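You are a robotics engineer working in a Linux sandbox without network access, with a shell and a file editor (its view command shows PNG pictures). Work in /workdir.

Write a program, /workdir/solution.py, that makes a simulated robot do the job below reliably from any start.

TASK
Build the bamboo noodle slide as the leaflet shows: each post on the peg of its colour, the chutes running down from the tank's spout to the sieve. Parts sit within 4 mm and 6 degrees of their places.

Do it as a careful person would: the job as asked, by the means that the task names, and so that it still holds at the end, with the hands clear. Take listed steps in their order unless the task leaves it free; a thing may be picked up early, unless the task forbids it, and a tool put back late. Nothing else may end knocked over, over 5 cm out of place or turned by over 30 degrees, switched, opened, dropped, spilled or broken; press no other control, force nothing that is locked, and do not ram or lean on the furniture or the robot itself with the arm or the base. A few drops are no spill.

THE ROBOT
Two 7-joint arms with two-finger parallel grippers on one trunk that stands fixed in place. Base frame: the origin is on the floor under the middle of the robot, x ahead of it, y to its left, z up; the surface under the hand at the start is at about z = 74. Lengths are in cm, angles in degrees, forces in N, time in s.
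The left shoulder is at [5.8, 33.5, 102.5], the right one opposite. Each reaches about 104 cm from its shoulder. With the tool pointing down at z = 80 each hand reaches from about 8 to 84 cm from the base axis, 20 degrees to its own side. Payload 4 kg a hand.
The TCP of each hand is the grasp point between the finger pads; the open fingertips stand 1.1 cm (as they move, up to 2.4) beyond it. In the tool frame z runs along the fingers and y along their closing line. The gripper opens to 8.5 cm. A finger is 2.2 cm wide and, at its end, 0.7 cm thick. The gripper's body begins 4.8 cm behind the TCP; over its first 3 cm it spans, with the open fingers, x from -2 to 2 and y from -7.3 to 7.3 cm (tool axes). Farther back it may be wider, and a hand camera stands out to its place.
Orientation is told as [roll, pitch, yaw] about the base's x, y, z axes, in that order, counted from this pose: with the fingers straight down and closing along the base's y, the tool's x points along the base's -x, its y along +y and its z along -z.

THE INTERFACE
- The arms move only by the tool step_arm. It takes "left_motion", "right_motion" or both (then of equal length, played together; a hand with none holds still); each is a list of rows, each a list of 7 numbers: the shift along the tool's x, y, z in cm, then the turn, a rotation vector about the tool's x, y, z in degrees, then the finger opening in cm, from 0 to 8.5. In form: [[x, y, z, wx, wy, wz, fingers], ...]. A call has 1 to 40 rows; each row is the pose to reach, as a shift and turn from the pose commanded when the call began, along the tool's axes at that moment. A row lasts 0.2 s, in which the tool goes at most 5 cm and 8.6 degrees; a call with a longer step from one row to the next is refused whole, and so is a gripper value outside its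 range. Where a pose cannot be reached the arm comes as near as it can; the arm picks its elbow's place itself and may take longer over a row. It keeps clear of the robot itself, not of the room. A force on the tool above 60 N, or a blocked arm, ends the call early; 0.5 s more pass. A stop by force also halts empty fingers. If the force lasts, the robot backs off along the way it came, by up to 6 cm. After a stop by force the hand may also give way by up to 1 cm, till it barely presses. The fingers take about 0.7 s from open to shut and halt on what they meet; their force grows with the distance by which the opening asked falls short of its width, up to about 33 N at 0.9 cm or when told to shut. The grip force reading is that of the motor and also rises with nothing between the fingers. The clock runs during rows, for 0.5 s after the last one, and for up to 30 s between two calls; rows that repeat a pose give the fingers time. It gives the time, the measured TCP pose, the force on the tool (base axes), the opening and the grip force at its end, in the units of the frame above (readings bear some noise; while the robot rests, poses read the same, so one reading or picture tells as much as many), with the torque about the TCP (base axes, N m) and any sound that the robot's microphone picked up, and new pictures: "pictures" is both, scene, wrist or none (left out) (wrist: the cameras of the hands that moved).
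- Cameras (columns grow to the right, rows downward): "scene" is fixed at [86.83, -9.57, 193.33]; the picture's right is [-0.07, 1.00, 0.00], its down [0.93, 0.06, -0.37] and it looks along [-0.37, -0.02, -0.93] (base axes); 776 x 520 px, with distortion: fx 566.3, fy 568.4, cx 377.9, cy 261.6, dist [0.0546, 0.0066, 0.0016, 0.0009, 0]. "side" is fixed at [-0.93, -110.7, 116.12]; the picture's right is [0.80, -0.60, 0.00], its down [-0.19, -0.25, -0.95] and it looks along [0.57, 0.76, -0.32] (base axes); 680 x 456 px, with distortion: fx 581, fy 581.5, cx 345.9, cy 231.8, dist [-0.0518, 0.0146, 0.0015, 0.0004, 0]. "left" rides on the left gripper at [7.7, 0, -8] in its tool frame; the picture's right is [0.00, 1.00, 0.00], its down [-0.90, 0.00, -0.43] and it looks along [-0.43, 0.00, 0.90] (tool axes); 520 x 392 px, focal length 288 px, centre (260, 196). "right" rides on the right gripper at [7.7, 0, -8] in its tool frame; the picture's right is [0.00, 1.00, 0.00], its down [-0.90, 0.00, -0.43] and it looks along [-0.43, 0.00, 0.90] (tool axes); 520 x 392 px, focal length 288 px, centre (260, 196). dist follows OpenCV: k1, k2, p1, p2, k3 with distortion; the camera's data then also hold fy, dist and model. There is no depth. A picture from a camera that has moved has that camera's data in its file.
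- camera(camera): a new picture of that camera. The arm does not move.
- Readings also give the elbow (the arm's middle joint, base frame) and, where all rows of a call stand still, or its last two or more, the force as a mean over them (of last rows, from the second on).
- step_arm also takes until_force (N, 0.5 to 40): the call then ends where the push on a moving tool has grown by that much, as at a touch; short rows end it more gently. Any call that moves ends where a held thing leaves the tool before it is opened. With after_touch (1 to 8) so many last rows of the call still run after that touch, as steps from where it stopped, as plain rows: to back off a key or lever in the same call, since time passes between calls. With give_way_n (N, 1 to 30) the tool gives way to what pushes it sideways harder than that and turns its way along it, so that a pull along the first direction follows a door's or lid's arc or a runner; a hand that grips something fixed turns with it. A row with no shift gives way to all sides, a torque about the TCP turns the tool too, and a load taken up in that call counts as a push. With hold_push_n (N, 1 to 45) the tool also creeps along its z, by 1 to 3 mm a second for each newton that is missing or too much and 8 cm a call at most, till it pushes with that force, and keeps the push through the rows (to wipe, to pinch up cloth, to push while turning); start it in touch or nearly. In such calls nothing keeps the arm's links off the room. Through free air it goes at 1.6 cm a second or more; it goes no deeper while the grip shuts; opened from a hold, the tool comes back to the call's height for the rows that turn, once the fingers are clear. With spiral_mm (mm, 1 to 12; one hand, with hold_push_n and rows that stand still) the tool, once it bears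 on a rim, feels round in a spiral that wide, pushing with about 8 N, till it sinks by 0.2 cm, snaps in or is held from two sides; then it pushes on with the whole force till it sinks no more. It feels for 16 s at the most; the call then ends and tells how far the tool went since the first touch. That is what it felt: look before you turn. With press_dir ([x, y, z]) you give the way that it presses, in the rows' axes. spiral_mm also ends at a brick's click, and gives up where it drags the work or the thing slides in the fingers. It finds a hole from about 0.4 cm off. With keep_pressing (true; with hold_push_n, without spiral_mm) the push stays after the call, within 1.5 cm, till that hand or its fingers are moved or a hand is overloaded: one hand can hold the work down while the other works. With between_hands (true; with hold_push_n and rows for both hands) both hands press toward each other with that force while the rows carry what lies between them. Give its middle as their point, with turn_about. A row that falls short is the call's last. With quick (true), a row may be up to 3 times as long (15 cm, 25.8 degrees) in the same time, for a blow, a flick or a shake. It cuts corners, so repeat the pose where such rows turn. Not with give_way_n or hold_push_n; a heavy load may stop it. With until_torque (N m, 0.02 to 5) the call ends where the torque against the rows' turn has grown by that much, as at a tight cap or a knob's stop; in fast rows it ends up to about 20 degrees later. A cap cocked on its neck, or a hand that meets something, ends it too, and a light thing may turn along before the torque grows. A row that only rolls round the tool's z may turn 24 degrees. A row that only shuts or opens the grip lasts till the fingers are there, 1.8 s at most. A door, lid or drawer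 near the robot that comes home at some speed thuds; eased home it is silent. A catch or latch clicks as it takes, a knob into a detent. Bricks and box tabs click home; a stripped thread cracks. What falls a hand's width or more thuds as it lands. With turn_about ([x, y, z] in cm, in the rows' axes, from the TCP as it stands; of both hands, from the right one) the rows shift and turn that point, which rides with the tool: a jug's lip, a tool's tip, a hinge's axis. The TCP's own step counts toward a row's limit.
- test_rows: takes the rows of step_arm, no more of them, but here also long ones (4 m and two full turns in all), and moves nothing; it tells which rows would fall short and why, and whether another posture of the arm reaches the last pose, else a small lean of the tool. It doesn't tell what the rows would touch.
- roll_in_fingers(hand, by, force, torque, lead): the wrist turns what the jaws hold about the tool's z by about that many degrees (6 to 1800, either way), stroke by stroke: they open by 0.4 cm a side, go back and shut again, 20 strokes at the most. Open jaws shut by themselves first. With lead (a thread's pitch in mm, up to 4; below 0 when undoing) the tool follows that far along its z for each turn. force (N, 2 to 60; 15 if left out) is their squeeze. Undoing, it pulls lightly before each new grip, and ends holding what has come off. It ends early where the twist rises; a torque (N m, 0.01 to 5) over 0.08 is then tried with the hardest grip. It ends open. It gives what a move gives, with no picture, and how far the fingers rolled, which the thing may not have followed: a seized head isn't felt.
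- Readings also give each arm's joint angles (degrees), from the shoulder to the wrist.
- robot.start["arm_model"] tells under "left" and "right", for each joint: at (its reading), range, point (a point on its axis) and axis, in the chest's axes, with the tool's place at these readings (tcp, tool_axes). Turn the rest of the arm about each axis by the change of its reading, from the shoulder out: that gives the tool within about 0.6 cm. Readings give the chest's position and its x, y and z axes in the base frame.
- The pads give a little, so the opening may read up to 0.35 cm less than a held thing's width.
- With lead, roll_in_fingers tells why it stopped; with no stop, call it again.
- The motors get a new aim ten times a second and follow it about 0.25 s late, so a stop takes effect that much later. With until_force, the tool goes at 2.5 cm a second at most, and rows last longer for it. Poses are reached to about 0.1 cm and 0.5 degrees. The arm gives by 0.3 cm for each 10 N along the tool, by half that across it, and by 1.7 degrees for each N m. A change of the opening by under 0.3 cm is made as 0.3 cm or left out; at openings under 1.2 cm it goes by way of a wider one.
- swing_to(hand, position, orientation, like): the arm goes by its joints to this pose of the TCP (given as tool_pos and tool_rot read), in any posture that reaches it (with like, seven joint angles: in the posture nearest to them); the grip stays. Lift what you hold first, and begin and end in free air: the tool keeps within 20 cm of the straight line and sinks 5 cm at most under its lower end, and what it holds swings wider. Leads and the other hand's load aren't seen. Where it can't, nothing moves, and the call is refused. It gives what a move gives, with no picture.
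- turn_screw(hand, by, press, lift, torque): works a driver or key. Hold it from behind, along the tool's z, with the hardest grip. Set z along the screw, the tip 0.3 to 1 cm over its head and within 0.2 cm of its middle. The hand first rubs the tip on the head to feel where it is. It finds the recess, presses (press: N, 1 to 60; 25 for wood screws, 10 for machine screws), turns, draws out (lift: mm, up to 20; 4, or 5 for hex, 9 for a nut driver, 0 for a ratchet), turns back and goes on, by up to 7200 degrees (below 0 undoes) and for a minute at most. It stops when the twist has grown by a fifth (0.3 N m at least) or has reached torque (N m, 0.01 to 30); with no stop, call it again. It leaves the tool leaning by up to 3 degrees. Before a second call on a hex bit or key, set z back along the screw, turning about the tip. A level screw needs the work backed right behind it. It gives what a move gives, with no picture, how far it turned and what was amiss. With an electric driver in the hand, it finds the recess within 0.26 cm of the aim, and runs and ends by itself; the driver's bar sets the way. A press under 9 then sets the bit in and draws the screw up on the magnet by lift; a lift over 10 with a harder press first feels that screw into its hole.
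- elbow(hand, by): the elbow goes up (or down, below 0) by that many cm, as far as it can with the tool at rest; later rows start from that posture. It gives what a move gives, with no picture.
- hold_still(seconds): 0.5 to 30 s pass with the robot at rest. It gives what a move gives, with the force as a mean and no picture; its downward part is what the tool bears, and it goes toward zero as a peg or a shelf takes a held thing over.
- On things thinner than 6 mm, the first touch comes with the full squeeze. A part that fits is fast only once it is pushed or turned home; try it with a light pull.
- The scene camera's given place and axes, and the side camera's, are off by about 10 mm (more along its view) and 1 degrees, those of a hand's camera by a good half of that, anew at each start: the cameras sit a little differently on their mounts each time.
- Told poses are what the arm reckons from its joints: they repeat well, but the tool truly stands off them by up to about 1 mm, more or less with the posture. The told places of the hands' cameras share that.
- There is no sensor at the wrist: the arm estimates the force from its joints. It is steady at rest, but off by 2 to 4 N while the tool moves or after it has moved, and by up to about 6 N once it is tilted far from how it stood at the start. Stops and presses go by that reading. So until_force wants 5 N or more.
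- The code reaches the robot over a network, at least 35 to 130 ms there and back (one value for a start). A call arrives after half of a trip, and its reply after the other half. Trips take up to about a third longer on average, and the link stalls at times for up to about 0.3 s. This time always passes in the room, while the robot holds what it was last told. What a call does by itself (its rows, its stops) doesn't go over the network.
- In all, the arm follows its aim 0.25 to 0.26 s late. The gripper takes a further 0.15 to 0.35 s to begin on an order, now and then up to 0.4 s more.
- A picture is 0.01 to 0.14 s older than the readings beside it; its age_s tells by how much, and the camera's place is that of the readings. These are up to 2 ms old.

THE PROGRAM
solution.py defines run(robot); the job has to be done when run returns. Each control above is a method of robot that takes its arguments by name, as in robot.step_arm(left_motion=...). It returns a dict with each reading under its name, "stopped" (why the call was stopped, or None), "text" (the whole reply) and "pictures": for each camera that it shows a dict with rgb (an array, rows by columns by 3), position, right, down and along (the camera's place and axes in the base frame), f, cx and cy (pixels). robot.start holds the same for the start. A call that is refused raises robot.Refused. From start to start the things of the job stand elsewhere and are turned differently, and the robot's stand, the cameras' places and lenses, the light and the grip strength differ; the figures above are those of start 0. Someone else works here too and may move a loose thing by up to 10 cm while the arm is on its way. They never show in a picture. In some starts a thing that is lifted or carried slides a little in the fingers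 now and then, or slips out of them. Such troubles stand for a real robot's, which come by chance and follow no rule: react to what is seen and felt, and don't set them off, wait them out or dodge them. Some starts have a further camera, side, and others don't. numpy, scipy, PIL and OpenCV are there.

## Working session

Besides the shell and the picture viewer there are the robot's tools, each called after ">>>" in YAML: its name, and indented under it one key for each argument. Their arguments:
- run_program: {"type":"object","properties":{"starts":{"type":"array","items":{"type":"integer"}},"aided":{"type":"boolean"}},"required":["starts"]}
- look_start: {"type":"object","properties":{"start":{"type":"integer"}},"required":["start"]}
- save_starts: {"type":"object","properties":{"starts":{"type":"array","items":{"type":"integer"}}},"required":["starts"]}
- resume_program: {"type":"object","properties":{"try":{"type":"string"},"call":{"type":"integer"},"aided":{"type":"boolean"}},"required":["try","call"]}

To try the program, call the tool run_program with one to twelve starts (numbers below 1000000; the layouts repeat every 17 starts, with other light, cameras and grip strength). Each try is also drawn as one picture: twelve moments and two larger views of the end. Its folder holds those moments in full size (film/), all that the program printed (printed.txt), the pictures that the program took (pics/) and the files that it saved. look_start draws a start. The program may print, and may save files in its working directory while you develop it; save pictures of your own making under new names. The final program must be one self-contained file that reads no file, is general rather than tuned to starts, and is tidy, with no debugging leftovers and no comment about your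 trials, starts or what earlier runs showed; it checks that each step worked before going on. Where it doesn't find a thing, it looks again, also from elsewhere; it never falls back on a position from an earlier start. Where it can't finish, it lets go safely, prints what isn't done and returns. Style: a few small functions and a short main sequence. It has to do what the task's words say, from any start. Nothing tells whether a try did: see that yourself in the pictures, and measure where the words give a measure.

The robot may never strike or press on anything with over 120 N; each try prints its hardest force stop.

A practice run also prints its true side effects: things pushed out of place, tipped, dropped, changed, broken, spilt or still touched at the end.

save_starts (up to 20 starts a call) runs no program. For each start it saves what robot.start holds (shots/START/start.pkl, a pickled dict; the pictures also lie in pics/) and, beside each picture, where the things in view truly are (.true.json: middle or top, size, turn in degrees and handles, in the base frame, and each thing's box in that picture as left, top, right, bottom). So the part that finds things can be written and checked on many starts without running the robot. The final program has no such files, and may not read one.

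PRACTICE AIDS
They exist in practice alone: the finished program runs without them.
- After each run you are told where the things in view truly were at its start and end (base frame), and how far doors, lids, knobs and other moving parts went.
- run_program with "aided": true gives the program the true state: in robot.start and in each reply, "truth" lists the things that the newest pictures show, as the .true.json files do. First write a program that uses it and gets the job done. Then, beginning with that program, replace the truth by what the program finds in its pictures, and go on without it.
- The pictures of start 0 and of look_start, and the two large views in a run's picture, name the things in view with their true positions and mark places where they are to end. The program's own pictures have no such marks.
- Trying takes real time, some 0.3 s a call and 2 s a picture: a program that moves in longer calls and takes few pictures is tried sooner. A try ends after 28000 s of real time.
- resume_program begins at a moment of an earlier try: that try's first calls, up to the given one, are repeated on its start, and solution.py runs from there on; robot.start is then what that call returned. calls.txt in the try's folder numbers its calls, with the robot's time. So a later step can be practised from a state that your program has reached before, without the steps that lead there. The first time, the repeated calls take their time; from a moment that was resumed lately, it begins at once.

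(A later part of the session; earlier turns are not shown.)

```bash
cd /workdir; grep "^37[0-4] " runs/012_start6/replies.txt | sed 's/| right_tool_pos.*chest position/.../' | cut -c1-520; for s in 3 4 6; do echo "== $s"; grep -B4 -A9 "TROUBLE.*stopped on" runs/012_start$s/log.txt | cut -c1-250; done
```

```text
370 step_arm {'left_motion': (23, [-5.33, -37.1, 24.47, 4.12, -14.86, -30.27, 3.0])} time_s: 849.3 | left_tool_pos: [64.95, 23.7, 81.38] | left_tool_rot: [-0.2, -0.1, -166.4] | left_contact_force: [0.8, -0.1, 0.6] | left_torque: [0.08, 0.19, -0.11] | left_gripper_width: 2.95 | left_grip_force: 0.1 | left_joint angles: [15.4, 51.7, 13.2, 70.3, -11.9, 59.5, -14.6] | left_elbow: [38.1, 24.69, 128.48] ...: [-0.01, -0.0, 102.48] | chest axes: [[1.0, 0.0, 0.0], [0.0, 1.0, 0.0], [0.0, 0.0, 1.0]]
371 camera {'camera': 'left'} 
372 step_arm {'left_motion': (10, [-0.21, -0.22, 4.41, -0.12, 0.1, 0.24, 3.0]), 'until_force': 8} time_s: 852.1 | left_tool_pos: [64.7, 23.87, 77.02] | left_tool_rot: [-0.1, 0.3, -166.9] | left_contact_force: [0.8, 1.3, 0.0] | left_torque: [-0.16, 0.2, 0.06] | left_gripper_width: 2.95 | left_grip_force: 0.0 | left_joint angles: [15.0, 54.6, 12.3, 73.2, -12.3, 53.2, -13.5] | left_elbow: [39.3, 24.6, 126.79] ...: [-0.01, -0.0, 102.48] | chest axes: [[1.0, 0.0, 0.0], [0.0, 1.0, 0.0], [0.0, 0.0, 1.0]]
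373 step_arm {'left_motion': (1, [0.0, -0.0, 0.0, 0.0, -0.0, 0.0, 0.0])} time_s: 853.4 | left_tool_pos: [64.9, 23.84, 77.53] | left_tool_rot: [0.1, 0.6, -166.9] | left_contact_force: [1.5, 0.9, 5.5] | left_mean force: [0.93, 1.18, 2.93] | left_torque: [-0.18, 0.29, -0.11] | left_gripper_width: 0.0 | left_grip_force: 18.2 | left_joint angles: [15.0, 54.2, 12.4, 72.9, -12.3, 53.5, -13.5] | left_elbow: [39.2, 24.71, 127.01] ...: [-0.02, -0.0, 102.48] | chest axes: [[1.0, 0.0, 0.0001], [0.0, 1.0, 0.0], [-0.0001, 0.0, 1
374 step_arm {'left_motion': (1, [0.0, -0.0, 0.0, 0.0, 0.0, -0.0, 3.0])} time_s: 855.0 | left_tool_pos: [64.89, 23.84, 77.54] | left_tool_rot: [0.1, 0.6, -166.9] | left_contact_force: [1.2, 1.0, -1.2] | left_mean force: [1.26, 1.02, -0.94] | left_torque: [-0.16, 0.23, -0.15] | left_gripper_width: 3.0 | left_grip_force: 0.1 | left_joint angles: [15.0, 54.2, 12.4, 72.9, -12.3, 53.6, -13.5] | left_elbow: [39.2, 24.71, 127.01] ...: [-0.01, -0.0, 102.48] | chest axes: [[1.0, 0.0, 0.0], [0.0, 1.0, 0.0], [0.0, 0.0, 1.0]]
== 3
[51 144s] travel right [43.18  6.76 83.71] None [ 0.11  0.05  0.23  0.3  -0.1  -0.2 ] [ 53.7  43.8  12.   82.6  -9.9  54.9 -38.9]
[52 144s] measure #5 0.67 [-0.   -0.08  0.   -0.   -0.   -0.  ] cup [43.18  6.68 77.08] yaw -179.9 tilt 0.0 true [43.2, 6.7, 77.1] -90.0 0
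[54 148s] grasp None 5.55 5.56 25.9 [-0.04  0.03 -0.12  0.3  -0.1  -0.2 ]
[56 152s] travel right [ 49.78 -19.75  82.74] stopped in row 10 (right hand): the held thing left the tool; the commanded pose is now the measured one [ 1.08 -4.02 -3.46 -0.49  0.08 -0.09] [ 30.   32.5  12.2  99.6  -8.9  48.8 -13.4]
[56 152s] TROUBLE 1 the right hand was stopped on its way
[57 156s] travel right [ 58.95 -24.31  98.84] None [ 0.05  0.01  0.01  0.14  0.01 -0.02] [ 13.8  40.8  20.5  60.5 -20.5  90.9 -35.4]
[59 160s] travel right [55.38 -4.06 98.84] None [-0.01  0.02 -0.05 -0.05 -0.08  0.22] [34.3 48.9  3.3 43.   3.3 99.2 28.1]
[61 164s] travel right [ 45.2  -12.77  96.53] None [-0.1   0.02  0.01 -0.28 -0.03 -0.09] [ 10.5  25.  -20.6  92.    5.4  65.7 108.4]
[62 164s] search 0.37 cup [47.43 -6.07 76.95] yaw -179.6 tilt 28.5 true [47.5, -6.2, 77.3] -72.0 37
[62 164s] plan 1 right 0.1 cup [47.43 -6.07 77.26] yaw -179.6 tilt 28.5 [ 47.44  -5.05  79.13 -28.51   0.45 195.61] [ 49.75 -19.72  80.02   0.01  -0.01 300.01] False
[63 172s] travel right [47.47 -2.9  83.09] None [ 0.    0.06  0.08  0.52 -0.08 -0.07] [ 54.5  55.6  15.8  66.6   7.6  79.6 -30.1]
[64 172s] measure #6 0.45 [ 0.07 -0.42  0.1  -8.54  0.25  1.85] cup [47.46 -6.21 77.18] yaw -177.9 tilt 37.1 true [47.5, -6.2, 77.3] -72.0 37
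[66 176s] grasp None 5.52 5.56 25.7 [-0.03 -0.01 -0.07 -0.47  0.1  -0.07]
[68 181s] travel right [ 49.76 -19.76  82.68] None [ 0.03 -0.03  0.04  0.42  0.23  0.21] [ 24.5  35.3  11.3 102.8  -9.5  42.3  -8.4]
== 4
[79 215s] travel right [ 35.53 -61.62  83.11] None [ 0.13  0.06 -0.06 -0.01 -0.01 -0.01] [-13.   51.3  64.7 102.9 -51.8  75.5 -68. ]
[81 217s] measure #13 0.84 [ 0.01  0.02 -0.   -0.01  0.18  0.09] sieve [ 34.54 -55.75  76.23] yaw 179.9 tilt 13.2 
[83 221s] grasp None 0.95 1.05 29.6 [ 0.02 -0.02  0.07  0.27 -0.17 -0.01]
[85 226s] travel right [42.97  6.58 87.1 ] stopped in row 11 (right hand): the held thing left the tool; the commanded pose is now the measured one [ 4.53 41.38  0.06 -8.16 -3.9  57.38] [  -2.5   18.4   11.   123.7  -18.    41.1 -103. ]
[85 226s] TROUBLE 3 the right hand was stopped on its way
[86 229s] travel right [ 28.5  -43.17  98.84] None [-0.   -0.03 -0.08  0.07 -0.27  0.26] [-13.1  -4.5  25.  123.2 -11.5  63.2 -76.9]
[88 234s] travel right [ 39.74 -31.55  96.53] None [-0.02 -0.02  0.    0.1   0.1  -0.39] [  7.3   7.    5.3 115.3  -0.6  54.   -1.3]
[90 240s] travel right [ 24.93 -22.92  98.84] None [ 0.05 -0.01 -0.07 -0.07  0.06 -0.02] [ 30.7 -10.9 -12.2 128.4  11.5  61.   91.9]
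[91 240s] search 0.7 sieve [ 34.92 -37.89  76.45] yaw 180.0 tilt 0.1 
[91 240s] plan 3 right 6.3 sieve [ 34.92 -37.89  76.37] yaw 180.0 tilt 0.0 [ 39.05 -39.    79.88  -0.     0.    75.  ] [ 38.53   2.84  82.47  -0.    -0.   137.52] False
[93 251s] travel right [ 39.05 -39.    84.38] None [-0.07 -0.01 -0.03 -0.1   0.03  0.1 ] [ -5.6  22.3   6.4 123.7  -4.6  34.2 -89.8]
[94 251s] measure #14 0.8 [-0.01  0.03  0.    0.   -0.    0.  ] sieve [ 34.91 -37.86  76.37] yaw 180.0 tilt 0.0 
[96 255s] grasp None 1.09 1.05 29.7 [-0.    0.01  0.05  0.21 -0.37  0.1 ]
[98 261s] travel right [42.98  6.6  87.12] None [ 0.16 -0.03 -0.02 -0.22  0.03 -0.17] [  44.4   40.7   -4.4   80.7    3.3   58.8 -121.9]
== 6
[51 152s] travel right [40.74  2.49 83.71] None [-0.04 -0.04  0.06  0.2  -0.2   0.18] [ 17.1  49.6 -50.1  91.5  42.4  59.9 -80.2]
[53 154s] measure #5 0.68 [-0.08 -0.01  0.   -0.   -0.   -0.01] cup [40.66  2.48 77.08] yaw 179.7 tilt 0.0 true [40.7, 2.6, 77.1] 171.0 0
[55 158s] grasp None 5.47 5.56 27.7 [ 0.01 -0.06 -0.    0.1   0.3  -0.33]
[57 161s] travel right [ 47.19 -19.56  82.62] stopped in row 1 (right hand): the held thing left the tool; the commanded pose is now the measured one [  6.51 -22.05  -0.71   0.06   0.     0.1 ] [ 33.8  40.5 -19.1  92.9  16.7  49.3 -59.7]
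[57 161s] TROUBLE 1 the right hand was stopped on its way
[58 167s] travel right [ 42. -62. 108.] None [ 0.    0.08  0.13 -0.2  -0.1  -0.1 ] [-36.5  20.9   4.   74.5  -1.5  84.9  40.5]
[59 172s] travel left [50.97 11.05 98.84] None [ 0.05  0.04  0.06  0.2  -0.09  0.28] [ 26.1  33.   12.   73.6 -17.   81.7 -51.7]
[61 176s] travel left [33.98 14.05 98.84] None [-0.02  0.07  0.   -0.   -0.   -0.2 ] [  49.7    0.3   22.   119.3   -8.7   50.2 -143. ]
[63 184s] travel left [30.41 -6.2  98.84] None [-0.05 -0.04  0.15 -0.19  0.23  0.1 ] [ 53.9  27.2 -18.7  85.1  21.1  74.6  62.4]
[64 184s] search 0.55 cup [40.86  1.94 77.08] yaw 0.1 tilt 0.2 true [40.8, 2.1, 77.1] 162.0 0
[64 184s] plan 1 right 0.0 cup [40.86  1.94 77.08] yaw 0.1 tilt 0.0 [ 40.86   1.94  79.21  -0.    -0.   225.14] [ 47.2  -19.63  80.02  -0.04   0.   284.77] False
[65 191s] travel left [ 42.  62. 108.] None [ 0.21  0.02 -0.1   0.1  -0.   -0.  ] [-15.5  22.3  36.8  75.6 -13.3  86.3  51. ]
[66 198s] travel right [40.86  1.94 83.71] None [-0.16 -0.02  0.12  0.07  0.07  0.14] [ 30.7  40.8 -22.8  92.9  19.4  50.3 -16.1]
[67 198s] measure #6 0.66 [-0.07 -0.01 -0.    0.    0.   -0.  ] cup [40.78  1.94 77.08] yaw 0.1 tilt 0.0 true [40.8, 2.1, 77.1] 162.0 0
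--
[133 345s] travel left [33.11 27.32 79.61] None [ 0.01 -0.06  0.08 -0.01  0.01 -0.11] [ -9.8  51.   31.7 130.  -63.3  71.9  10.1]
[135 347s] measure #27 0.31 [ 0.03 -0.19 -0.23  4.1  -0.13 -0.32] red post [33.02 22.13 75.22] yaw -92.0 tilt 90.0 true [33.0, 22.4, 75.2] -2.0 90
[137 351s] grasp None 2.35 2.38 28.0 [ 0.02  0.04  0.03  0.1  -0.07  0.15]
[139 358s] travel left [ 36.2  -22.2   83.66] None [ 0.05 -1.57 -6.04  3.68 -0.65 -0.95] [  91.9   59.8   31.4   56.4   15.3   77.2 -109.2]
[139 358s] TROUBLE 5 the left hand was stopped on its way
[140 365s] travel left [42.02 13.47 81.26] None [ 0.2  -0.09 -0.05 -0.2  -0.15 -0.03] [-44.9  67.4 -66.1 122.4  39.5  20.6  54.5]
[142 369s] load #28 0.41 [ 0.19 -0.06  0.1  -0.08 -0.91 -0.37] 2.35 red post [41.94 11.9  79.89] yaw -89.7 tilt 1.2 true [41.9, 12.1, 80.1] -169.0 2
[146 376s] plan 5 left 3.6 red post [41.96 11.93 77.3 ] yaw -90.0 tilt 0.0 [ 41.83  11.8   78.09  10.61 -10.6  225.02] [ 37.38 -21.65  78.9   12.92  -7.56 239.73] False
[147 383s] travel left [41.   10.97 82.44] None [ 0.01 -0.06  0.04 -0.28  0.28  0.12] [ 85.8  49.1  67.5 114.8 -43.7  45.4 -42.3]
[149 386s] measure #29 0.3 [-0.01  0.15  0.   -0.   -0.    0.  ] red post [41.94 12.08 77.3 ] yaw -90.0 tilt 0.0 true [41.9, 12.1, 77.3] -169.0 0
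[151 390s] grasp None 2.35 2.38 28.1 [ 0.03  0.06 -0.05 -0.21 -0.2   0.14]
[153 396s] travel left [ 37.37 -21.71  83.04] None [-0.06 -0.01 -0.15  0.32  0.02  0.06] [  68.4   62.1    7.9   44.5    5.2   81.9 -124.8]
[154 396s] load #30 0.28 [-0.11  0.1  -0.    0.07  0.33  0.08] 2.35 red post [ 37.57 -21.62  82.32] yaw -75.4 tilt 0.1 true [37.6, -21.5, 82.5] -155.0 0
[154 396s] site #31 0.51 [0.12 0.03 0.03 0.   0.   0.  ] base [ 46.67 -23.42  75.74] yaw -90.3 tilt 0.0 true [46.6, -23.3, 75.7] -90.0 0
```

```bash
cd /workdir; ls; ls src dev runs | head -120; wc -l src/*.py; cat dev/mk.sh; cat dev/tail.py; cat dev/res.py
```

```text
calib0.py
dev
fitshape.py
fs1.py
fs2.py
fs3.py
lib0.py
mont.py
p1.pkl
p2.pkl
p3.pkl
pics
runs
shapes_dev.py
shots
solution.py
src
start0
util.py
v
dev:
all4.sh
cal0.pkl
cal1.pkl
cal10.pkl
cal11.pkl
cal12.pkl
cal13.pkl
cal14.pkl
cal15.pkl
cal16.pkl
cal2.pkl
cal3.pkl
cal4.pkl
cal5.pkl
cal6.pkl
cal7.pkl
cal8.pkl
cal9.pkl
found0.pkl
found1.pkl
found10.pkl
found11.pkl
found12.pkl
found13.pkl
found14.pkl
found15.pkl
found16.pkl
found2.pkl
found3.pkl
found4.pkl
found5.pkl
found6.pkl
found7.pkl
found8.pkl
found9.pkl
mk.sh
off.py
ortho.py
pix.pkl
res.py
shp.py
survey0.py
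sv.py
t1.py
t10.py
t2.py
t3.py
t4.py
t5.py
t6.py
t7.py
t8.py
t9.py
tail.py
z.py

runs:
002_start0
003_start0
004_start0
005_start0
005_start10
005_start2
005_start6
006_start0
007_start0
007_start1
007_start2
007_start3
007_start4
007_start5
007_start6
007_start7
007_start8
008_start10
008_start11
008_start12
008_start13
008_start14
008_start15
008_start16
008_start9
009_start0
010_start0
011_start0
011_start1
012_start1
012_start2
012_start3
012_start4
012_start5
012_start6

src:
a_geometry.py
b_parts.py
c_sight.py
d_arm.py
e_bench.py
f_plan.py
g_look.py
h_task.py
  220 src/a_geometry.py
  190 src/b_parts.py
  298 src/c_sight.py
  129 src/d_arm.py
  147 src/e_bench.py
  164 src/f_plan.py
  191 src/g_look.py
  304 src/h_task.py
 1643 total
cd /workdir; if [ "$1" = final ]; then cat src/*.py | grep -v '# DEV$' > solution.py; else cat src/*.py dev/tail.py > solution.py; fi; python -c "import solution"; wc -l solution.py


import pickle, time, traceback, os
np.set_printoptions(precision=2, suppress=True, linewidth=250)
LOG = dict(f=None, n=0, t=0, calls=0, truth=None, snaps=[])
SH = {x.name: x for x in [BASE, LEAFLET, *KIT, *TRAYS]}
def note(*a):
    if LOG['f'] is None: LOG['f'] = open('log.txt', 'w')
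    a = [np.round(np.array(x, float), 2) if isinstance(x, (list, np.ndarray)) else x for x in a]
    print(f"[{LOG['calls']} {LOG['t']:.0f}s]", *[str(x).replace('\n', ' ') for x in a], file=LOG['f'], flush=True)
def desc(t):
    return f'{t.shape.name} {t.centre.round(2)} yaw {heading(t.T[:3,0]):.1f} tilt {angle(t.T[:3,2],UP):.1f}'
def gap(A, B):
    return np.r_[B[:3, 3] - A[:3, 3], turn_of(B @ inv(A))].round(2)
def truth_near(t):
    tr = LOG['truth']; tr = tr['things'] if isinstance(tr, dict) else tr
    if not tr: return ''
    b = min(tr, key=lambda x: norm(np.array(x['centre']) - t.centre))
    return f"true {b['centre']} {b['yaw']} {b['tilt']}" if norm(np.array(b['centre']) - t.centre) < 3 else ''
def snap(name, v, things, others, *a):
    LOG['n'] += 1
    note(name, f"#{LOG['n']}", *a, desc(things[0]), truth_near(things[0]))
    LOG['snaps'].append(dict(n=LOG['n'], name=name, png=cv2.imencode('.png', v.raw)[1] if not LOG['snaps'] or LOG.get('v') is not v else None, told=v.told, mount=v.hand.mount, grey=v.hand.grey,
        side=v.hand.side, pose=v.gripper.T, width=v.hand.read('gripper_width'), things=[(t.shape.name, t.T) for t in things], others=[(t.shape.name, t.T) for t in others], truth=LOG['truth']))
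    LOG['v'] = v
class Proxy:
    def __init__(s, r): s.r = r; s.start = r.start; s.Refused = r.Refused; s.f = open('replies.txt', 'w')
    def __getattr__(s, name):
        def call(**k):
            LOG['calls'] += 1
            o = getattr(s.r, name)(**k)
            LOG['t'] = o.get('time_s', LOG['t'])
            if name == 'camera': LOG['truth'] = o.get('truth')
            print(LOG['calls'], name, {a: (len(b), np.round(b[-1], 2).tolist()) if a.endswith('motion') else b for a, b in k.items()}, o['text'].replace('\n', ' | ')[:1500] if name != 'camera' else '', file=s.f, flush=True)
            if LOG['calls'] > MAXCALLS: raise SystemExit
            return o
        return call
MAXCALLS = 900
RESUME = None
def dump(t): return None if t is None else (t.shape.name, t.T)
def undump(d): return None if d is None else Thing(SH[d[0]], d[1])
real_survey = survey
STATES = {}
def checkpoint(bench, index):
    if RESUME and len(RESUME) > 2 and index > RESUME[2]: raise SystemExit
    if index in STATES: return
    STATES[index] = dict(call=LOG['calls'], base=dump(bench.base), area=bench.area, fixtures=list(map(dump, bench.fixtures)), loose=list(map(dump, bench.loose)),
        built={k: dump(t) for k, t in bench.built.items()}, hands=[(h.mount, h.grey, h.opening) for h in bench.hands])
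    pickle.dump(STATES, open('states.pkl', 'wb'))
    note('STEP', index)
def survey(bench):
    if not RESUME: return real_survey(bench)
    d = RESUME[0]; LOG['calls'] = d['call']
    bench.base, bench.area, bench.fixtures, bench.loose = undump(d['base']), d['area'], list(map(undump, d['fixtures'])), list(map(undump, d['loose']))
    bench.built = {k: undump(t) for k, t in d['built'].items()}
    for h, (h.mount, h.grey, h.opening) in ((h, x) for h, x in zip(bench.hands, d['hands'])): pass
real_run = run
def run(robot):
    t = time.process_time()
    try: real_run(Proxy(robot))
    except BaseException: note('CRASH', traceback.format_exc()); print(traceback.format_exc()[-600:])
    note('cpu', time.process_time() - t)
    pickle.dump(LOG['snaps'], open('snaps.pkl', 'wb'))
"""python dev/res.py RUN STEP [LAST] : builds a solution.py that resumes at a step; prints the call number"""
import sys,pickle,glob,os,base64
os.system('sh dev/mk.sh')
d=pickle.load(open(glob.glob(f'runs/{sys.argv[1]}*/states.pkl')[0],'rb'))[int(sys.argv[2])]
open('solution.py','a').write(f"\nimport base64\nRESUME=(pickle.loads(base64.b64decode({base64.b64encode(pickle.dumps(d))!r})),{','.join(sys.argv[2:])})\n")
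if os.path.exists('dev/extra.py'): open('solution.py','a').write(open('dev/extra.py').read())
print('call',d['call'])
```

```bash
cd /workdir; cat src/a_*.py src/b_*.py
```

```text
"""Builds the bamboo noodle slide of the leaflet.

The hand cameras are calibrated on the base, every part is found by fitting its model to the pictures, and each
part is measured again before it is gripped, in the fingers, and once it is in its place. Units: cm, degrees, N.
"""
import itertools
from collections import Counter, namedtuple
from functools import cached_property, lru_cache, partial

import cv2
import numpy as np
from numpy.linalg import inv, norm
from scipy import ndimage
from scipy.optimize import least_squares
from scipy.spatial import cKDTree
from scipy.spatial.transform import Rotation

# ---------------------------------------------------------------- frames

UP = np.array([0.0, 0.0, 1.0])
SAME = np.eye(4)


def frame(rotation=np.eye(3), place=(0, 0, 0)):
    T = np.eye(4)
    T[:3, :3], T[:3, 3] = rotation, place
    return T


def shift(x=0.0, y=0.0, z=0.0):
    return frame(place=(x, y, z))


def turn(x=0.0, y=0.0, z=0.0):
    """A turn given as a rotation vector."""
    return frame(cv2.Rodrigues(np.radians([x, y, z], dtype=float))[0])


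def turn_of(T):
    return Rotation.from_matrix(T[:3, :3]).as_rotvec(degrees=True)


def moved(T, points):
    return np.asarray(points, float) @ T[:3, :3].T + T[:3, 3]


def unit(v):
    return v / np.maximum(norm(v, axis=-1, keepdims=True), 1e-9)


def angle(a, b):
    return np.degrees(np.arccos(np.clip(unit(np.asarray(a, float)) @ unit(np.asarray(b, float)), -1, 1)))


def heading(v):
    return np.degrees(np.arctan2(v[1], v[0]))


def nudged(T, step, about=(0, 0, 0)):
    """T shifted by step[:3] and turned by step[3:] (outer axes) about one of its own points."""
    pivot = moved(T, about)
    return shift(*(pivot + step[:3])) @ turn(*step[3:]) @ shift(*-pivot) @ T


def spaced(length, step):
    """Fractions of a length, evenly spread about a step apart."""
    count = max(1, int(np.ceil(length / step)))
    return (np.arange(count) + 0.5) / count


# ---------------------------------------------------------------- solids

GREEN, PALE, WOOD, BOARD, COPPER, BROWN, RED, YELLOW, BLUE, WHITE, GREY, BLACK, CHINA, EDGE = range(1, 15)
FACE = 16  # added to a paint to tell two neighbouring faces of one colour apart


class Box:
    def __init__(self, T, size, paint):
        self.T, self.back, self.half, self.paints = T, inv(T), np.array(size) / 2, [paint]
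        self.centre, self.radius = T[:3, 3], norm(self.half)

    def hit(self, eye, rays):
        """Depth and paint where rays (in the solid's frame) first meet it."""
        rays = np.where(np.abs(rays) < 1e-9, 1e-9, rays)
        middle, reach = -eye / rays, self.half / np.abs(rays)
        enter, leave = (middle - reach).max(1), (middle + reach).min(1)
        return np.where((enter < leave) & (enter > 0), enter, np.inf), np.full(len(rays), self.paints[0])

    def edges(self, eye, step):
        """Points on the lines that may show as edges from the eye, and the lines' directions."""
        points, along = [], []
        for axis, a, b in itertools.product(range(3), (-1, 1), (-1, 1)):
            s = 2 * spaced(2 * self.half[axis], step) - 1
            points.append(np.roll(np.c_[s, a + 0 * s, b + 0 * s], axis, 1) * self.half)
            along.append(np.tile(np.eye(3)[axis], (len(s), 1)))
        return np.vstack(points), np.vstack(along)

    def skin(self, step):
        grid = np.meshgrid(*[np.linspace(-1, 1, int(2 * h / step) + 2) for h in self.half])
        points = np.stack(grid, -1).reshape(-1, 3)
        return points[np.abs(points).max(1) == 1] * self.half


class Lathe:
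    """A profile of (radius, height, paint of the next stretch) spun about z; a half one keeps only x > 0.

    The profile runs outward along the bottom, up the outside and inward along the top.
    """

    def __init__(self, T, profile, half=False):
        self.T, self.back, self.is_half = T, inv(T), half
        self.corners = np.array([p[:2] for p in profile], float)
        self.paints = np.array([p[2] for p in profile[:-1]])
        self.start, self.run = self.corners[:-1], np.diff(self.corners, axis=0)
        self.a, self.b = unit(self.run)[:, 1], -unit(self.run)[:, 0]
        self.c = self.a * self.start[:, 0] + self.b * self.start[:, 1]
        middle = (self.corners[:, 1].min() + self.corners[:, 1].max()) / 2
        self.centre, self.radius = moved(T, (0, 0, middle)), norm(self.corners - (0, middle), axis=1).max()

    def hit(self, eye, rays):
        a, b, (x, y, z) = self.a, self.b, rays.T[:, :, None]
        k = self.c - b * eye[2]
        A = a * a * (x * x + y * y) - (b * z) ** 2
        B = a * a * (eye[0] * x + eye[1] * y) + k * b * z
        C = a * a * (eye[0] ** 2 + eye[1] ** 2) - k * k
        with np.errstate(all="ignore"):
            t = np.where(a == 0, k / np.minimum(b * z, -1e-9), (-B - np.sign(a) * np.sqrt(B * B - A * C)) / A)
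            r = np.hypot(eye[0] + t * x, eye[1] + t * y) - self.start[:, 0]
            h = eye[2] + t * z - self.start[:, 1]
            s = (r * self.run[:, 0] + h * self.run[:, 1]) / (self.run ** 2).sum(1)
            good = (t > 0) & (s >= 0) & (s <= 1) & (np.abs(a * r + b * h) < 1e-3)
            if self.is_half:
                good &= eye[0] + t * x > 0
        t = np.where(good, t, np.inf)
        return t.min(1), self.paints[t.argmin(1)]

    def circle(self, r, z, step):
        w = 2 * np.pi * spaced(2 * np.pi * r, step)
        return np.c_[r * np.cos(w), r * np.sin(w), z + 0 * w], np.c_[-np.sin(w), np.cos(w), 0 * w]

    def edges(self, eye, step):
        lines = [self.circle(r, z, step) for r, z in np.unique(self.corners, axis=0) if r > 0]
        for start, run, a, b, c in zip(self.start, self.run, self.a, self.b, self.c):
            lean, reach = c - b * eye[2], a * np.hypot(eye[0], eye[1])
            for side in (-1, 1) if abs(lean) < abs(reach) else ():
                w = np.arctan2(eye[1], eye[0]) + side * np.arccos(lean / reach)
                plane = np.array([[np.cos(w), np.sin(w), 0], [0, 0, 1]])
                s = spaced(norm(run), step)[:, None]
                lines.append(((start + s * run) @ plane, unit(run @ plane) + 0 * s))
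        points, along = (np.vstack(column) for column in zip(*lines))
        keep = (points[:, 0] > 0) | (not self.is_half)
        return points[keep], along[keep]

    def skin(self, step):
        rings = [start + s * run for start, run in zip(self.start, self.run)
                 for s in np.linspace(0, 1, int(norm(run) / step) + 2)[:-1]] + [self.corners[-1]]
        points = np.vstack([self.circle(r, z, step)[0] for r, z in rings])
        return points[(points[:, 0] > 0) | (not self.is_half)]


class Shape:
    """Solids joined rigidly; it rests at certain tilts, spins change nothing and lookalike turns change little."""

    def __init__(self, name, solids, rests=((0, 0),), spins=(SAME,), grips=(), lookalikes=(), step=0.4):
        self.name, self.solids, self.spins, self.grips = name, solids, np.array(spins), grips
        self.lookalikes, self.paints = lookalikes, list({p % FACE for s in solids for p in s.paints} - {BLACK})
        self.skin = np.vstack([moved(s.T, s.skin(step)) for s in solids])
        self.centre = (self.skin.min(0) + self.skin.max(0)) / 2
        self.radius = norm(self.skin - self.centre, axis=1).max() + 0.1
        self.rests = [self.grounded(turn(*tilt)) for tilt in rests]
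        self.is_round = len(spins) > 2

    def grounded(self, T):
        """The pose T moved so that the shape stands on the origin."""
        return shift(*-moved(T, self.centre)[:2], -moved(T, self.skin)[:, 2].min()) @ T


class Thing:
    """A shape at a pose."""

    def __init__(self, shape, T):
        self.shape, self.T = shape, T

    @property
    def centre(self):
        return moved(self.T, self.shape.centre)

    @property
    def skin(self):
        return moved(self.T, self.shape.skin)

    def edges(self, eye, step):
        points, along = [], []
        for solid in self.shape.solids:
            T = self.T @ solid.T
            own_points, own_along = solid.edges((eye - T[:3, 3]) @ T[:3, :3], step)
            points.append(moved(T, own_points))
            along.append(own_along @ T[:3, :3].T)
        return np.vstack(points), np.vstack(along)


def passing(eye, rays, ball):
    """Which rays pass through the ball that holds a shape or solid."""
    to = ball.centre - eye
    return np.flatnonzero(to @ to - (rays @ to) ** 2 < ball.radius ** 2)


def cast(things, eye, rays):
    """Depth, paint and index of the thing that each unit ray meets first (inf, 0, -1 where it meets none)."""
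    depth, paint, owner = np.full(len(rays), np.inf), np.zeros(len(rays), int), np.full(len(rays), -1)
    for index, thing in enumerate(things):
        own_eye, own_rays = (eye - thing.T[:3, 3]) @ thing.T[:3, :3], rays @ thing.T[:3, :3]
        near = passing(own_eye, own_rays, thing.shape)
        for solid in thing.shape.solids if len(near) else ():
            some = near[passing(own_eye, own_rays[near], solid)]
            if len(some):
                t, p = solid.hit(moved(solid.back, own_eye), own_rays[some] @ solid.T[:3, :3])
                first = t < depth[some]
                depth[some[first]], paint[some[first]], owner[some[first]] = t[first], p[first], index
    return depth, paint, owner


# ---------------------------------------------------------------- the kit

TABLE_TOP, BASE_TOP, TRAY_TOP = 74.0, 1.6, 0.8
FINGERS_DOWN = turn(y=180)
SPINS = [turn(z=a) for a in range(0, 360, 15)]
PEGS = {RED: [(9.08, -9.08), (-1.92, -9.08)], YELLOW: [(10.5, 6.43), (10.5, -4.57)],
        BLUE: [(-5.02, 8.24), (5.98, 8.24)], WHITE: [(-12.23, 10.84), (-12.23, 5.64)]}
POST_HEIGHTS = {RED: 4.0, YELLOW: 7.8, BLUE: 11.6, WHITE: 15.0}
CUP_RINGS, TUB_RING = [(-3.82, 0.63), (3.98, -0.37)], (-9.23, -7.57)
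SPOUT_HEIGHT = 3.42

Grip = namedtuple("Grip", "T width opening cost firm")


def fingertips(width):
    """How far the fingertips stand beyond the TCP at an opening."""
    return 1.1 + 5.75 * (np.sqrt(1 - ((width / 2 - 0.57) / 5.75) ** 2) - 0.765)


def grips(contact, width, bites, tilts=(0, 15, 30, 45, 60), flips=(0,), gap=0.9, cost=0.0, firm=True):
    """Tool poses that close along the y of a contact frame, from above it or tilted about that y.

    A bite is how far the fingertips reach past the contact. Grips that aren't firm serve only to set a part down.
    """
    return [Grip(contact @ turn(y=tilt) @ turn(z=flip) @ FINGERS_DOWN @ shift(z=bite - fingertips(width)), width,
                 min(width + 2 * gap * share, 8.5), cost + rank + (tilt / 25) ** 2 + 3 * (1 - share), firm)
            for (rank, bite), tilt, flip, share
            in itertools.product(enumerate(bites), sorted({*tilts, *-np.array(tilts)}), flips, (1, 0.5))]


def make_base():
    solids = [Box(shift(z=BASE_TOP / 2), (31.45, 26.25, BASE_TOP), BOARD)]
    for paint, places in PEGS.items():
        for place in places:
            T = shift(*place, BASE_TOP + 0.01)
            solids.append(Lathe(T, [(1.8, 0, paint), (1.25, 0)]))
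            solids.append(Lathe(T, [(0.6, 0, PALE), (0.6, 1.55, PALE), (0.44, 1.8, PALE + FACE), (0, 1.8)]))
    for place, r in [(CUP_RINGS[0], 2.5), (CUP_RINGS[1], 2.5), (TUB_RING, 4.99)]:
        profile = [(r + 0.34, 0, BROWN), (r + 0.34, 0.27, BROWN), (r, 0.27, BROWN), (r, 0)]
        solids.append(Lathe(shift(*place, BASE_TOP), profile))
    return Shape("base", solids, step=0.5)


def make_post(name, band):
    h = POST_HEIGHTS[band]
    profile = [(0, 1.9, BLACK), (0.68, 1.9, BLACK), (0.68, 0, GREEN), (1.19, 0, GREEN), (1.19, 0.5, band),
               (1.24, 0.5, band), (1.24, 1.7, band), (1.19, 1.7, GREEN), (1.19, h, PALE), (0.6, h, PALE + FACE),
               (0.6, h + 0.76, PALE + FACE), (0.45, h + 1, PALE), (0, h + 1)]
    high = grips(shift(z=max(h - 1.8, 2.6)), 2.38, (1.7, 0.8))
    low = grips(shift(z=h / 2 + 0.5), 2.38, (0.3,), tilts=(30, 45, 60), cost=3)
    return Shape(name, [Lathe(SAME, profile)], [(0, 0), (0, 90)], SPINS, high + low)


def make_chute():
    axis = shift(z=4.27) @ turn(y=4)
    pipe = [(0, -9.5, PALE), (2.1, -9.5, GREEN), (2.1, 9.5, PALE), (1.74, 9.5, PALE + FACE),
            (1.74, -9.1, PALE + FACE), (0, -9.1)]
    solids = [Lathe(axis @ turn(y=90), pipe, half=True), Box(axis @ shift(x=-9.3), (0.4, 3.48, 0.01), PALE)]
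    solids += [Box(axis @ shift(y=y), (19, 0.36, 0.01), PALE) for y in (-1.92, 1.92)]
    for x, h in ((-5.5, 2.8), (5.5, 2.05)):
        profile = [(0, 1.3, BLACK), (0.68, 1.3, BLACK), (0.68, 0, GREEN), (1.23, 0, GREEN), (1.23, h, GREEN), (0, h)]
        solids.append(Lathe(shift(x), profile))
    across = [grip for flip in (0, 180) for x, cost in ((1.6, 0), (4, 2))
              for grip in grips(turn(z=flip) @ shift(x, 0, 4.1), 4.16, (1.5,), (0, 15, 30, 45), gap=0.8, cost=cost)]
    end = grips(axis @ shift(x=-9.3) @ turn(z=90), 0.4, (0.8,), (0, 35, 42), (0, 180), cost=3, firm=False)
    legs = [grip for x in (-5.5, 5.5) for grip in
            grips(shift(x, 0, 1) @ turn(x=180) @ turn(z=90), 2.46, (0.5,), (45,), (0, 180), cost=3, firm=False)]
    return Shape("chute", solids, [(0, 0), (79, 0), (-79, 0), (180, 0)], grips=across + end + legs,
                 lookalikes=[turn(z=180)])


def make_tank():
    body = [(0, 1.8, GREEN), (2.87, 1.8, GREEN), (2.87, 8, PALE), (2.44, 8, PALE + FACE), (2.44, 2.6, PALE + FACE),
            (0, 2.6)]
    boss = [(0.98, 2.6, COPPER), (0.98, 4.5, COPPER), (0.64, 4.5, BLACK), (0.64, 2.9, BLACK), (0, 2.9)]
    solids = [Lathe(SAME, body), Lathe(shift(z=SPOUT_HEIGHT) @ turn(y=90), boss),
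              Box(shift(z=1.62), (2.4, 7.6, 0.36), PALE)]
    solids += [Lathe(shift(y=y), [(0, 0, GREEN), (1.26, 0, GREEN), (1.26, 1.5)]) for y in (-2.6, 2.6)]
    round_about = [grip for spin in SPINS for grip in grips(spin @ shift(z=6.3), 5.78, (1.3, 0.3), (0, 20, 35, 50))]
    return Shape("tank", solids, [(0, 0), (0, -83), (78, 0), (-78, 0), (180, 0)], grips=round_about,
                 lookalikes=[turn(z=a) for a in (30, -30, 60, -60, 90, 180)])


def make_lid():
    profile = [(0, 0, PALE), (2.3, 0, PALE), (2.3, 0.6, PALE), (2.9, 0.6, PALE), (2.9, 1.1, PALE), (0.89, 1.1, BROWN),
               (0.89, 2.58, BROWN), (0, 2.58)]
    knob = grips(shift(z=2.1), 1.78, (0.65, 0.3), (0, 15, 30))
    disc = grips(shift(z=0.85), 5.8, (0.4, 0.1), (0, 15, 30, 45, 75, 105, 135), cost=4)
    return Shape("lid", [Lathe(SAME, profile)], [(0, 0), (0, 145)], SPINS, knob + disc)


def make_spout():
    profile = [(0, -1, BLACK), (0.38, -1, BLACK), (0.38, -2.6, PALE), (0.48, -2.6, PALE), (0.6, -2.42, PALE),
               (0.6, 2.42, PALE), (0.48, 2.6, PALE), (0.38, 2.6, BLACK), (0.38, 1, BLACK), (0, 1)]
    spins = [spin @ end for spin in SPINS[::2] for end in (SAME, turn(y=180))]
    near_end = [grip for flip, cost in ((0, 0), (180, 3))
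                for grip in grips(shift(z=1.2) @ turn(y=90), 1.2, (0.36, 0.05), (0, 15, 30), (flip,), cost=cost)]
    return Shape("spout", [Lathe(SAME, profile)], [(0, 90)], spins, near_end)


def make_cup():
    profile = [(0, 0, WHITE), (2.26, 0, CHINA), (2.82, 4.55, WHITE), (2.49, 4.55, CHINA), (1.98, 0.5, CHINA), (0, 0.5)]
    outside = grips(shift(z=3.6), 5.56, (1.2, 0.3))
    wall = grips(shift(0, 2.6, 4.1) @ turn(x=-7), 0.35, (1.2,), (0, 15), (0, 180), gap=0.6, cost=4)
    return Shape("cup", [Lathe(SAME, profile)], [(0, 0), (0, 83), (180, 0)], SPINS, outside + wall)


def make_tub():
    profile = [(0, 0, WOOD), (4.66, 0, WOOD + FACE), (5.01, 4.1, WOOD), (4.38, 4.1, WOOD + FACE), (4.1, 0.7, WOOD),
               (0, 0.7)]
    wall = grips(shift(0, 4.55, 3.1) @ turn(x=-4.7), 0.93, (1.4,), (0, 15, 30), (0, 180))
    return Shape("tub", [Lathe(SAME, profile)], [(0, 0), (180, 0)], SPINS, wall)


def make_sieve():
    profile = [(0, 0, WOOD), (3.1, 0, WOOD), (4.1, 2.38, PALE), (4.78, 2.38, PALE), (4.78, 3.13, PALE),
               (3.84, 3.13, WOOD), (2.8, 0.4, WOOD), (0, 0.4)]
    flange = grips(shift(0, 4.28, 2.8), 1.05, (0.17,), (0, 15), (0, 180), gap=0.7)
    return Shape("sieve", [Lathe(SAME, profile)], [(0, 0), (180, 0)], SPINS, flange)


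def make_tray(name, size, studs=()):
    solids = [Box(shift(z=TRAY_TOP / 2), (*size, TRAY_TOP), BROWN)]
    solids += [Box(shift(x, y, TRAY_TOP + h / 2), (long, wide, h), BROWN) for x, y, long, wide, h in studs]
    return Shape(name, solids, step=0.5)


def make_gripper(width):
    """The fingers and palm as their own camera sees them, a little enlarged."""
    def link(a, b, thick, wide):
        a, b = np.array(a), np.array(b)
        return shift(0, *(a + b) / 2) @ turn(x=-heading((b - a)[::-1])), (wide, thick, norm(b - a) + thick * 0.6)

    y, tip = width / 2, fingertips(width)
    bend = np.arccos((y - 0.57) / 5.75) - np.radians(56.8)
    finger = [(shift(0, y + 0.7, tip - 1.8), (2.6, 1.6, 4.0)), (shift(0, y + 1.55, tip - 4.8), (3.3, 3.2, 2.4)),
              link((1.32, -7.75), (y + 0.75, tip - 4.45), 1.6, 4.2),
              link((y + 2.4, tip - 5.1), (3.06 + 3.17 * np.cos(bend), -8.35 + 3.17 * np.sin(bend)), 1.7, 3.1)]
    boxes = [Box(side @ T, size, BLACK) for T, size in finger for side in (SAME, turn(z=180))]
    return Shape("gripper", boxes + [Box(shift(z=-7.7), (4.3, 7.8, 6.2), BLACK)], step=4)


BASE, CHUTE, TANK, LID, SPOUT = make_base(), make_chute(), make_tank(), make_lid(), make_spout()
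CUP, TUB, SIEVE = make_cup(), make_tub(), make_sieve()
POSTS = {band: make_post(f"{name} post", band)
         for name, band in (("white", WHITE), ("blue", BLUE), ("yellow", YELLOW), ("red", RED))}
STUDS = [(x, y, 0.8, 0.8, 1.1) for x in (5, 11.8) for y in (-9.3, -3.1, 3.1, 9.3)]
TRAYS = [make_tray("post tray", (30, 25), STUDS + [(-11.9, y, 2.5, 0.5, 0.8) for y in (5.3, 8.9)]),
         make_tray("chute tray", (30, 26))]
PAGE = turn(y=30)
LEAFLET = Shape("leaflet", [Box(PAGE @ shift(0.1, 0, 15.6), (0.2, 42, 30), WHITE)], step=0.7)

# A step puts a shape at a pose on the base. It goes in along a way for a depth; its anchors are the points of
# earlier steps' parts that carry it.
Step = namedtuple("Step", "shape T depth anchors way", defaults=((), (0, 0, -1)))


def leaflet_steps():
    """The steps in the leaflet's order."""
    def add(*fields):
        steps.append(Step(*fields))
        return len(steps) - 1

    def stand(band):
        return [(add(POSTS[band], shift(*peg, BASE_TOP), 1.8), (0, 0, POST_HEIGHTS[band] + 0.8)) for peg in PEGS[band]]

    def bridge(shape, band, tops, yaw):
        T = shift(*np.mean(PEGS[band], axis=0), BASE_TOP + POST_HEIGHTS[band]) @ turn(z=yaw)
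        return add(shape, T, 1.0, tops)

    steps = []
    tub = add(TUB, shift(*TUB_RING, BASE_TOP), 0.3)
    for ring in CUP_RINGS:
        add(CUP, shift(*ring, BASE_TOP), 0.3)
    add(SIEVE, steps[tub].T @ shift(z=1.78), 2.4, [(tub, (0, 0, 4.1))])
    red, yellow = stand(RED), stand(YELLOW)
    bridge(CHUTE, RED, red, 180)
    bridge(CHUTE, YELLOW, yellow, -90)
    blue, white = stand(BLUE), stand(WHITE)
    bridge(CHUTE, BLUE, blue, 0)
    tank = bridge(TANK, WHITE, white, 0)
    add(LID, steps[tank].T @ shift(z=7.4), 0.6, [(tank, (0, 0, 8))])
    add(SPOUT, steps[tank].T @ shift(5.6, 0, SPOUT_HEIGHT) @ turn(y=90), 1.5,
        [(tank, (x, 0, SPOUT_HEIGHT)) for x in (3, 4.5)], (-1, 0, 0))
    return steps


STEPS = leaflet_steps()
```

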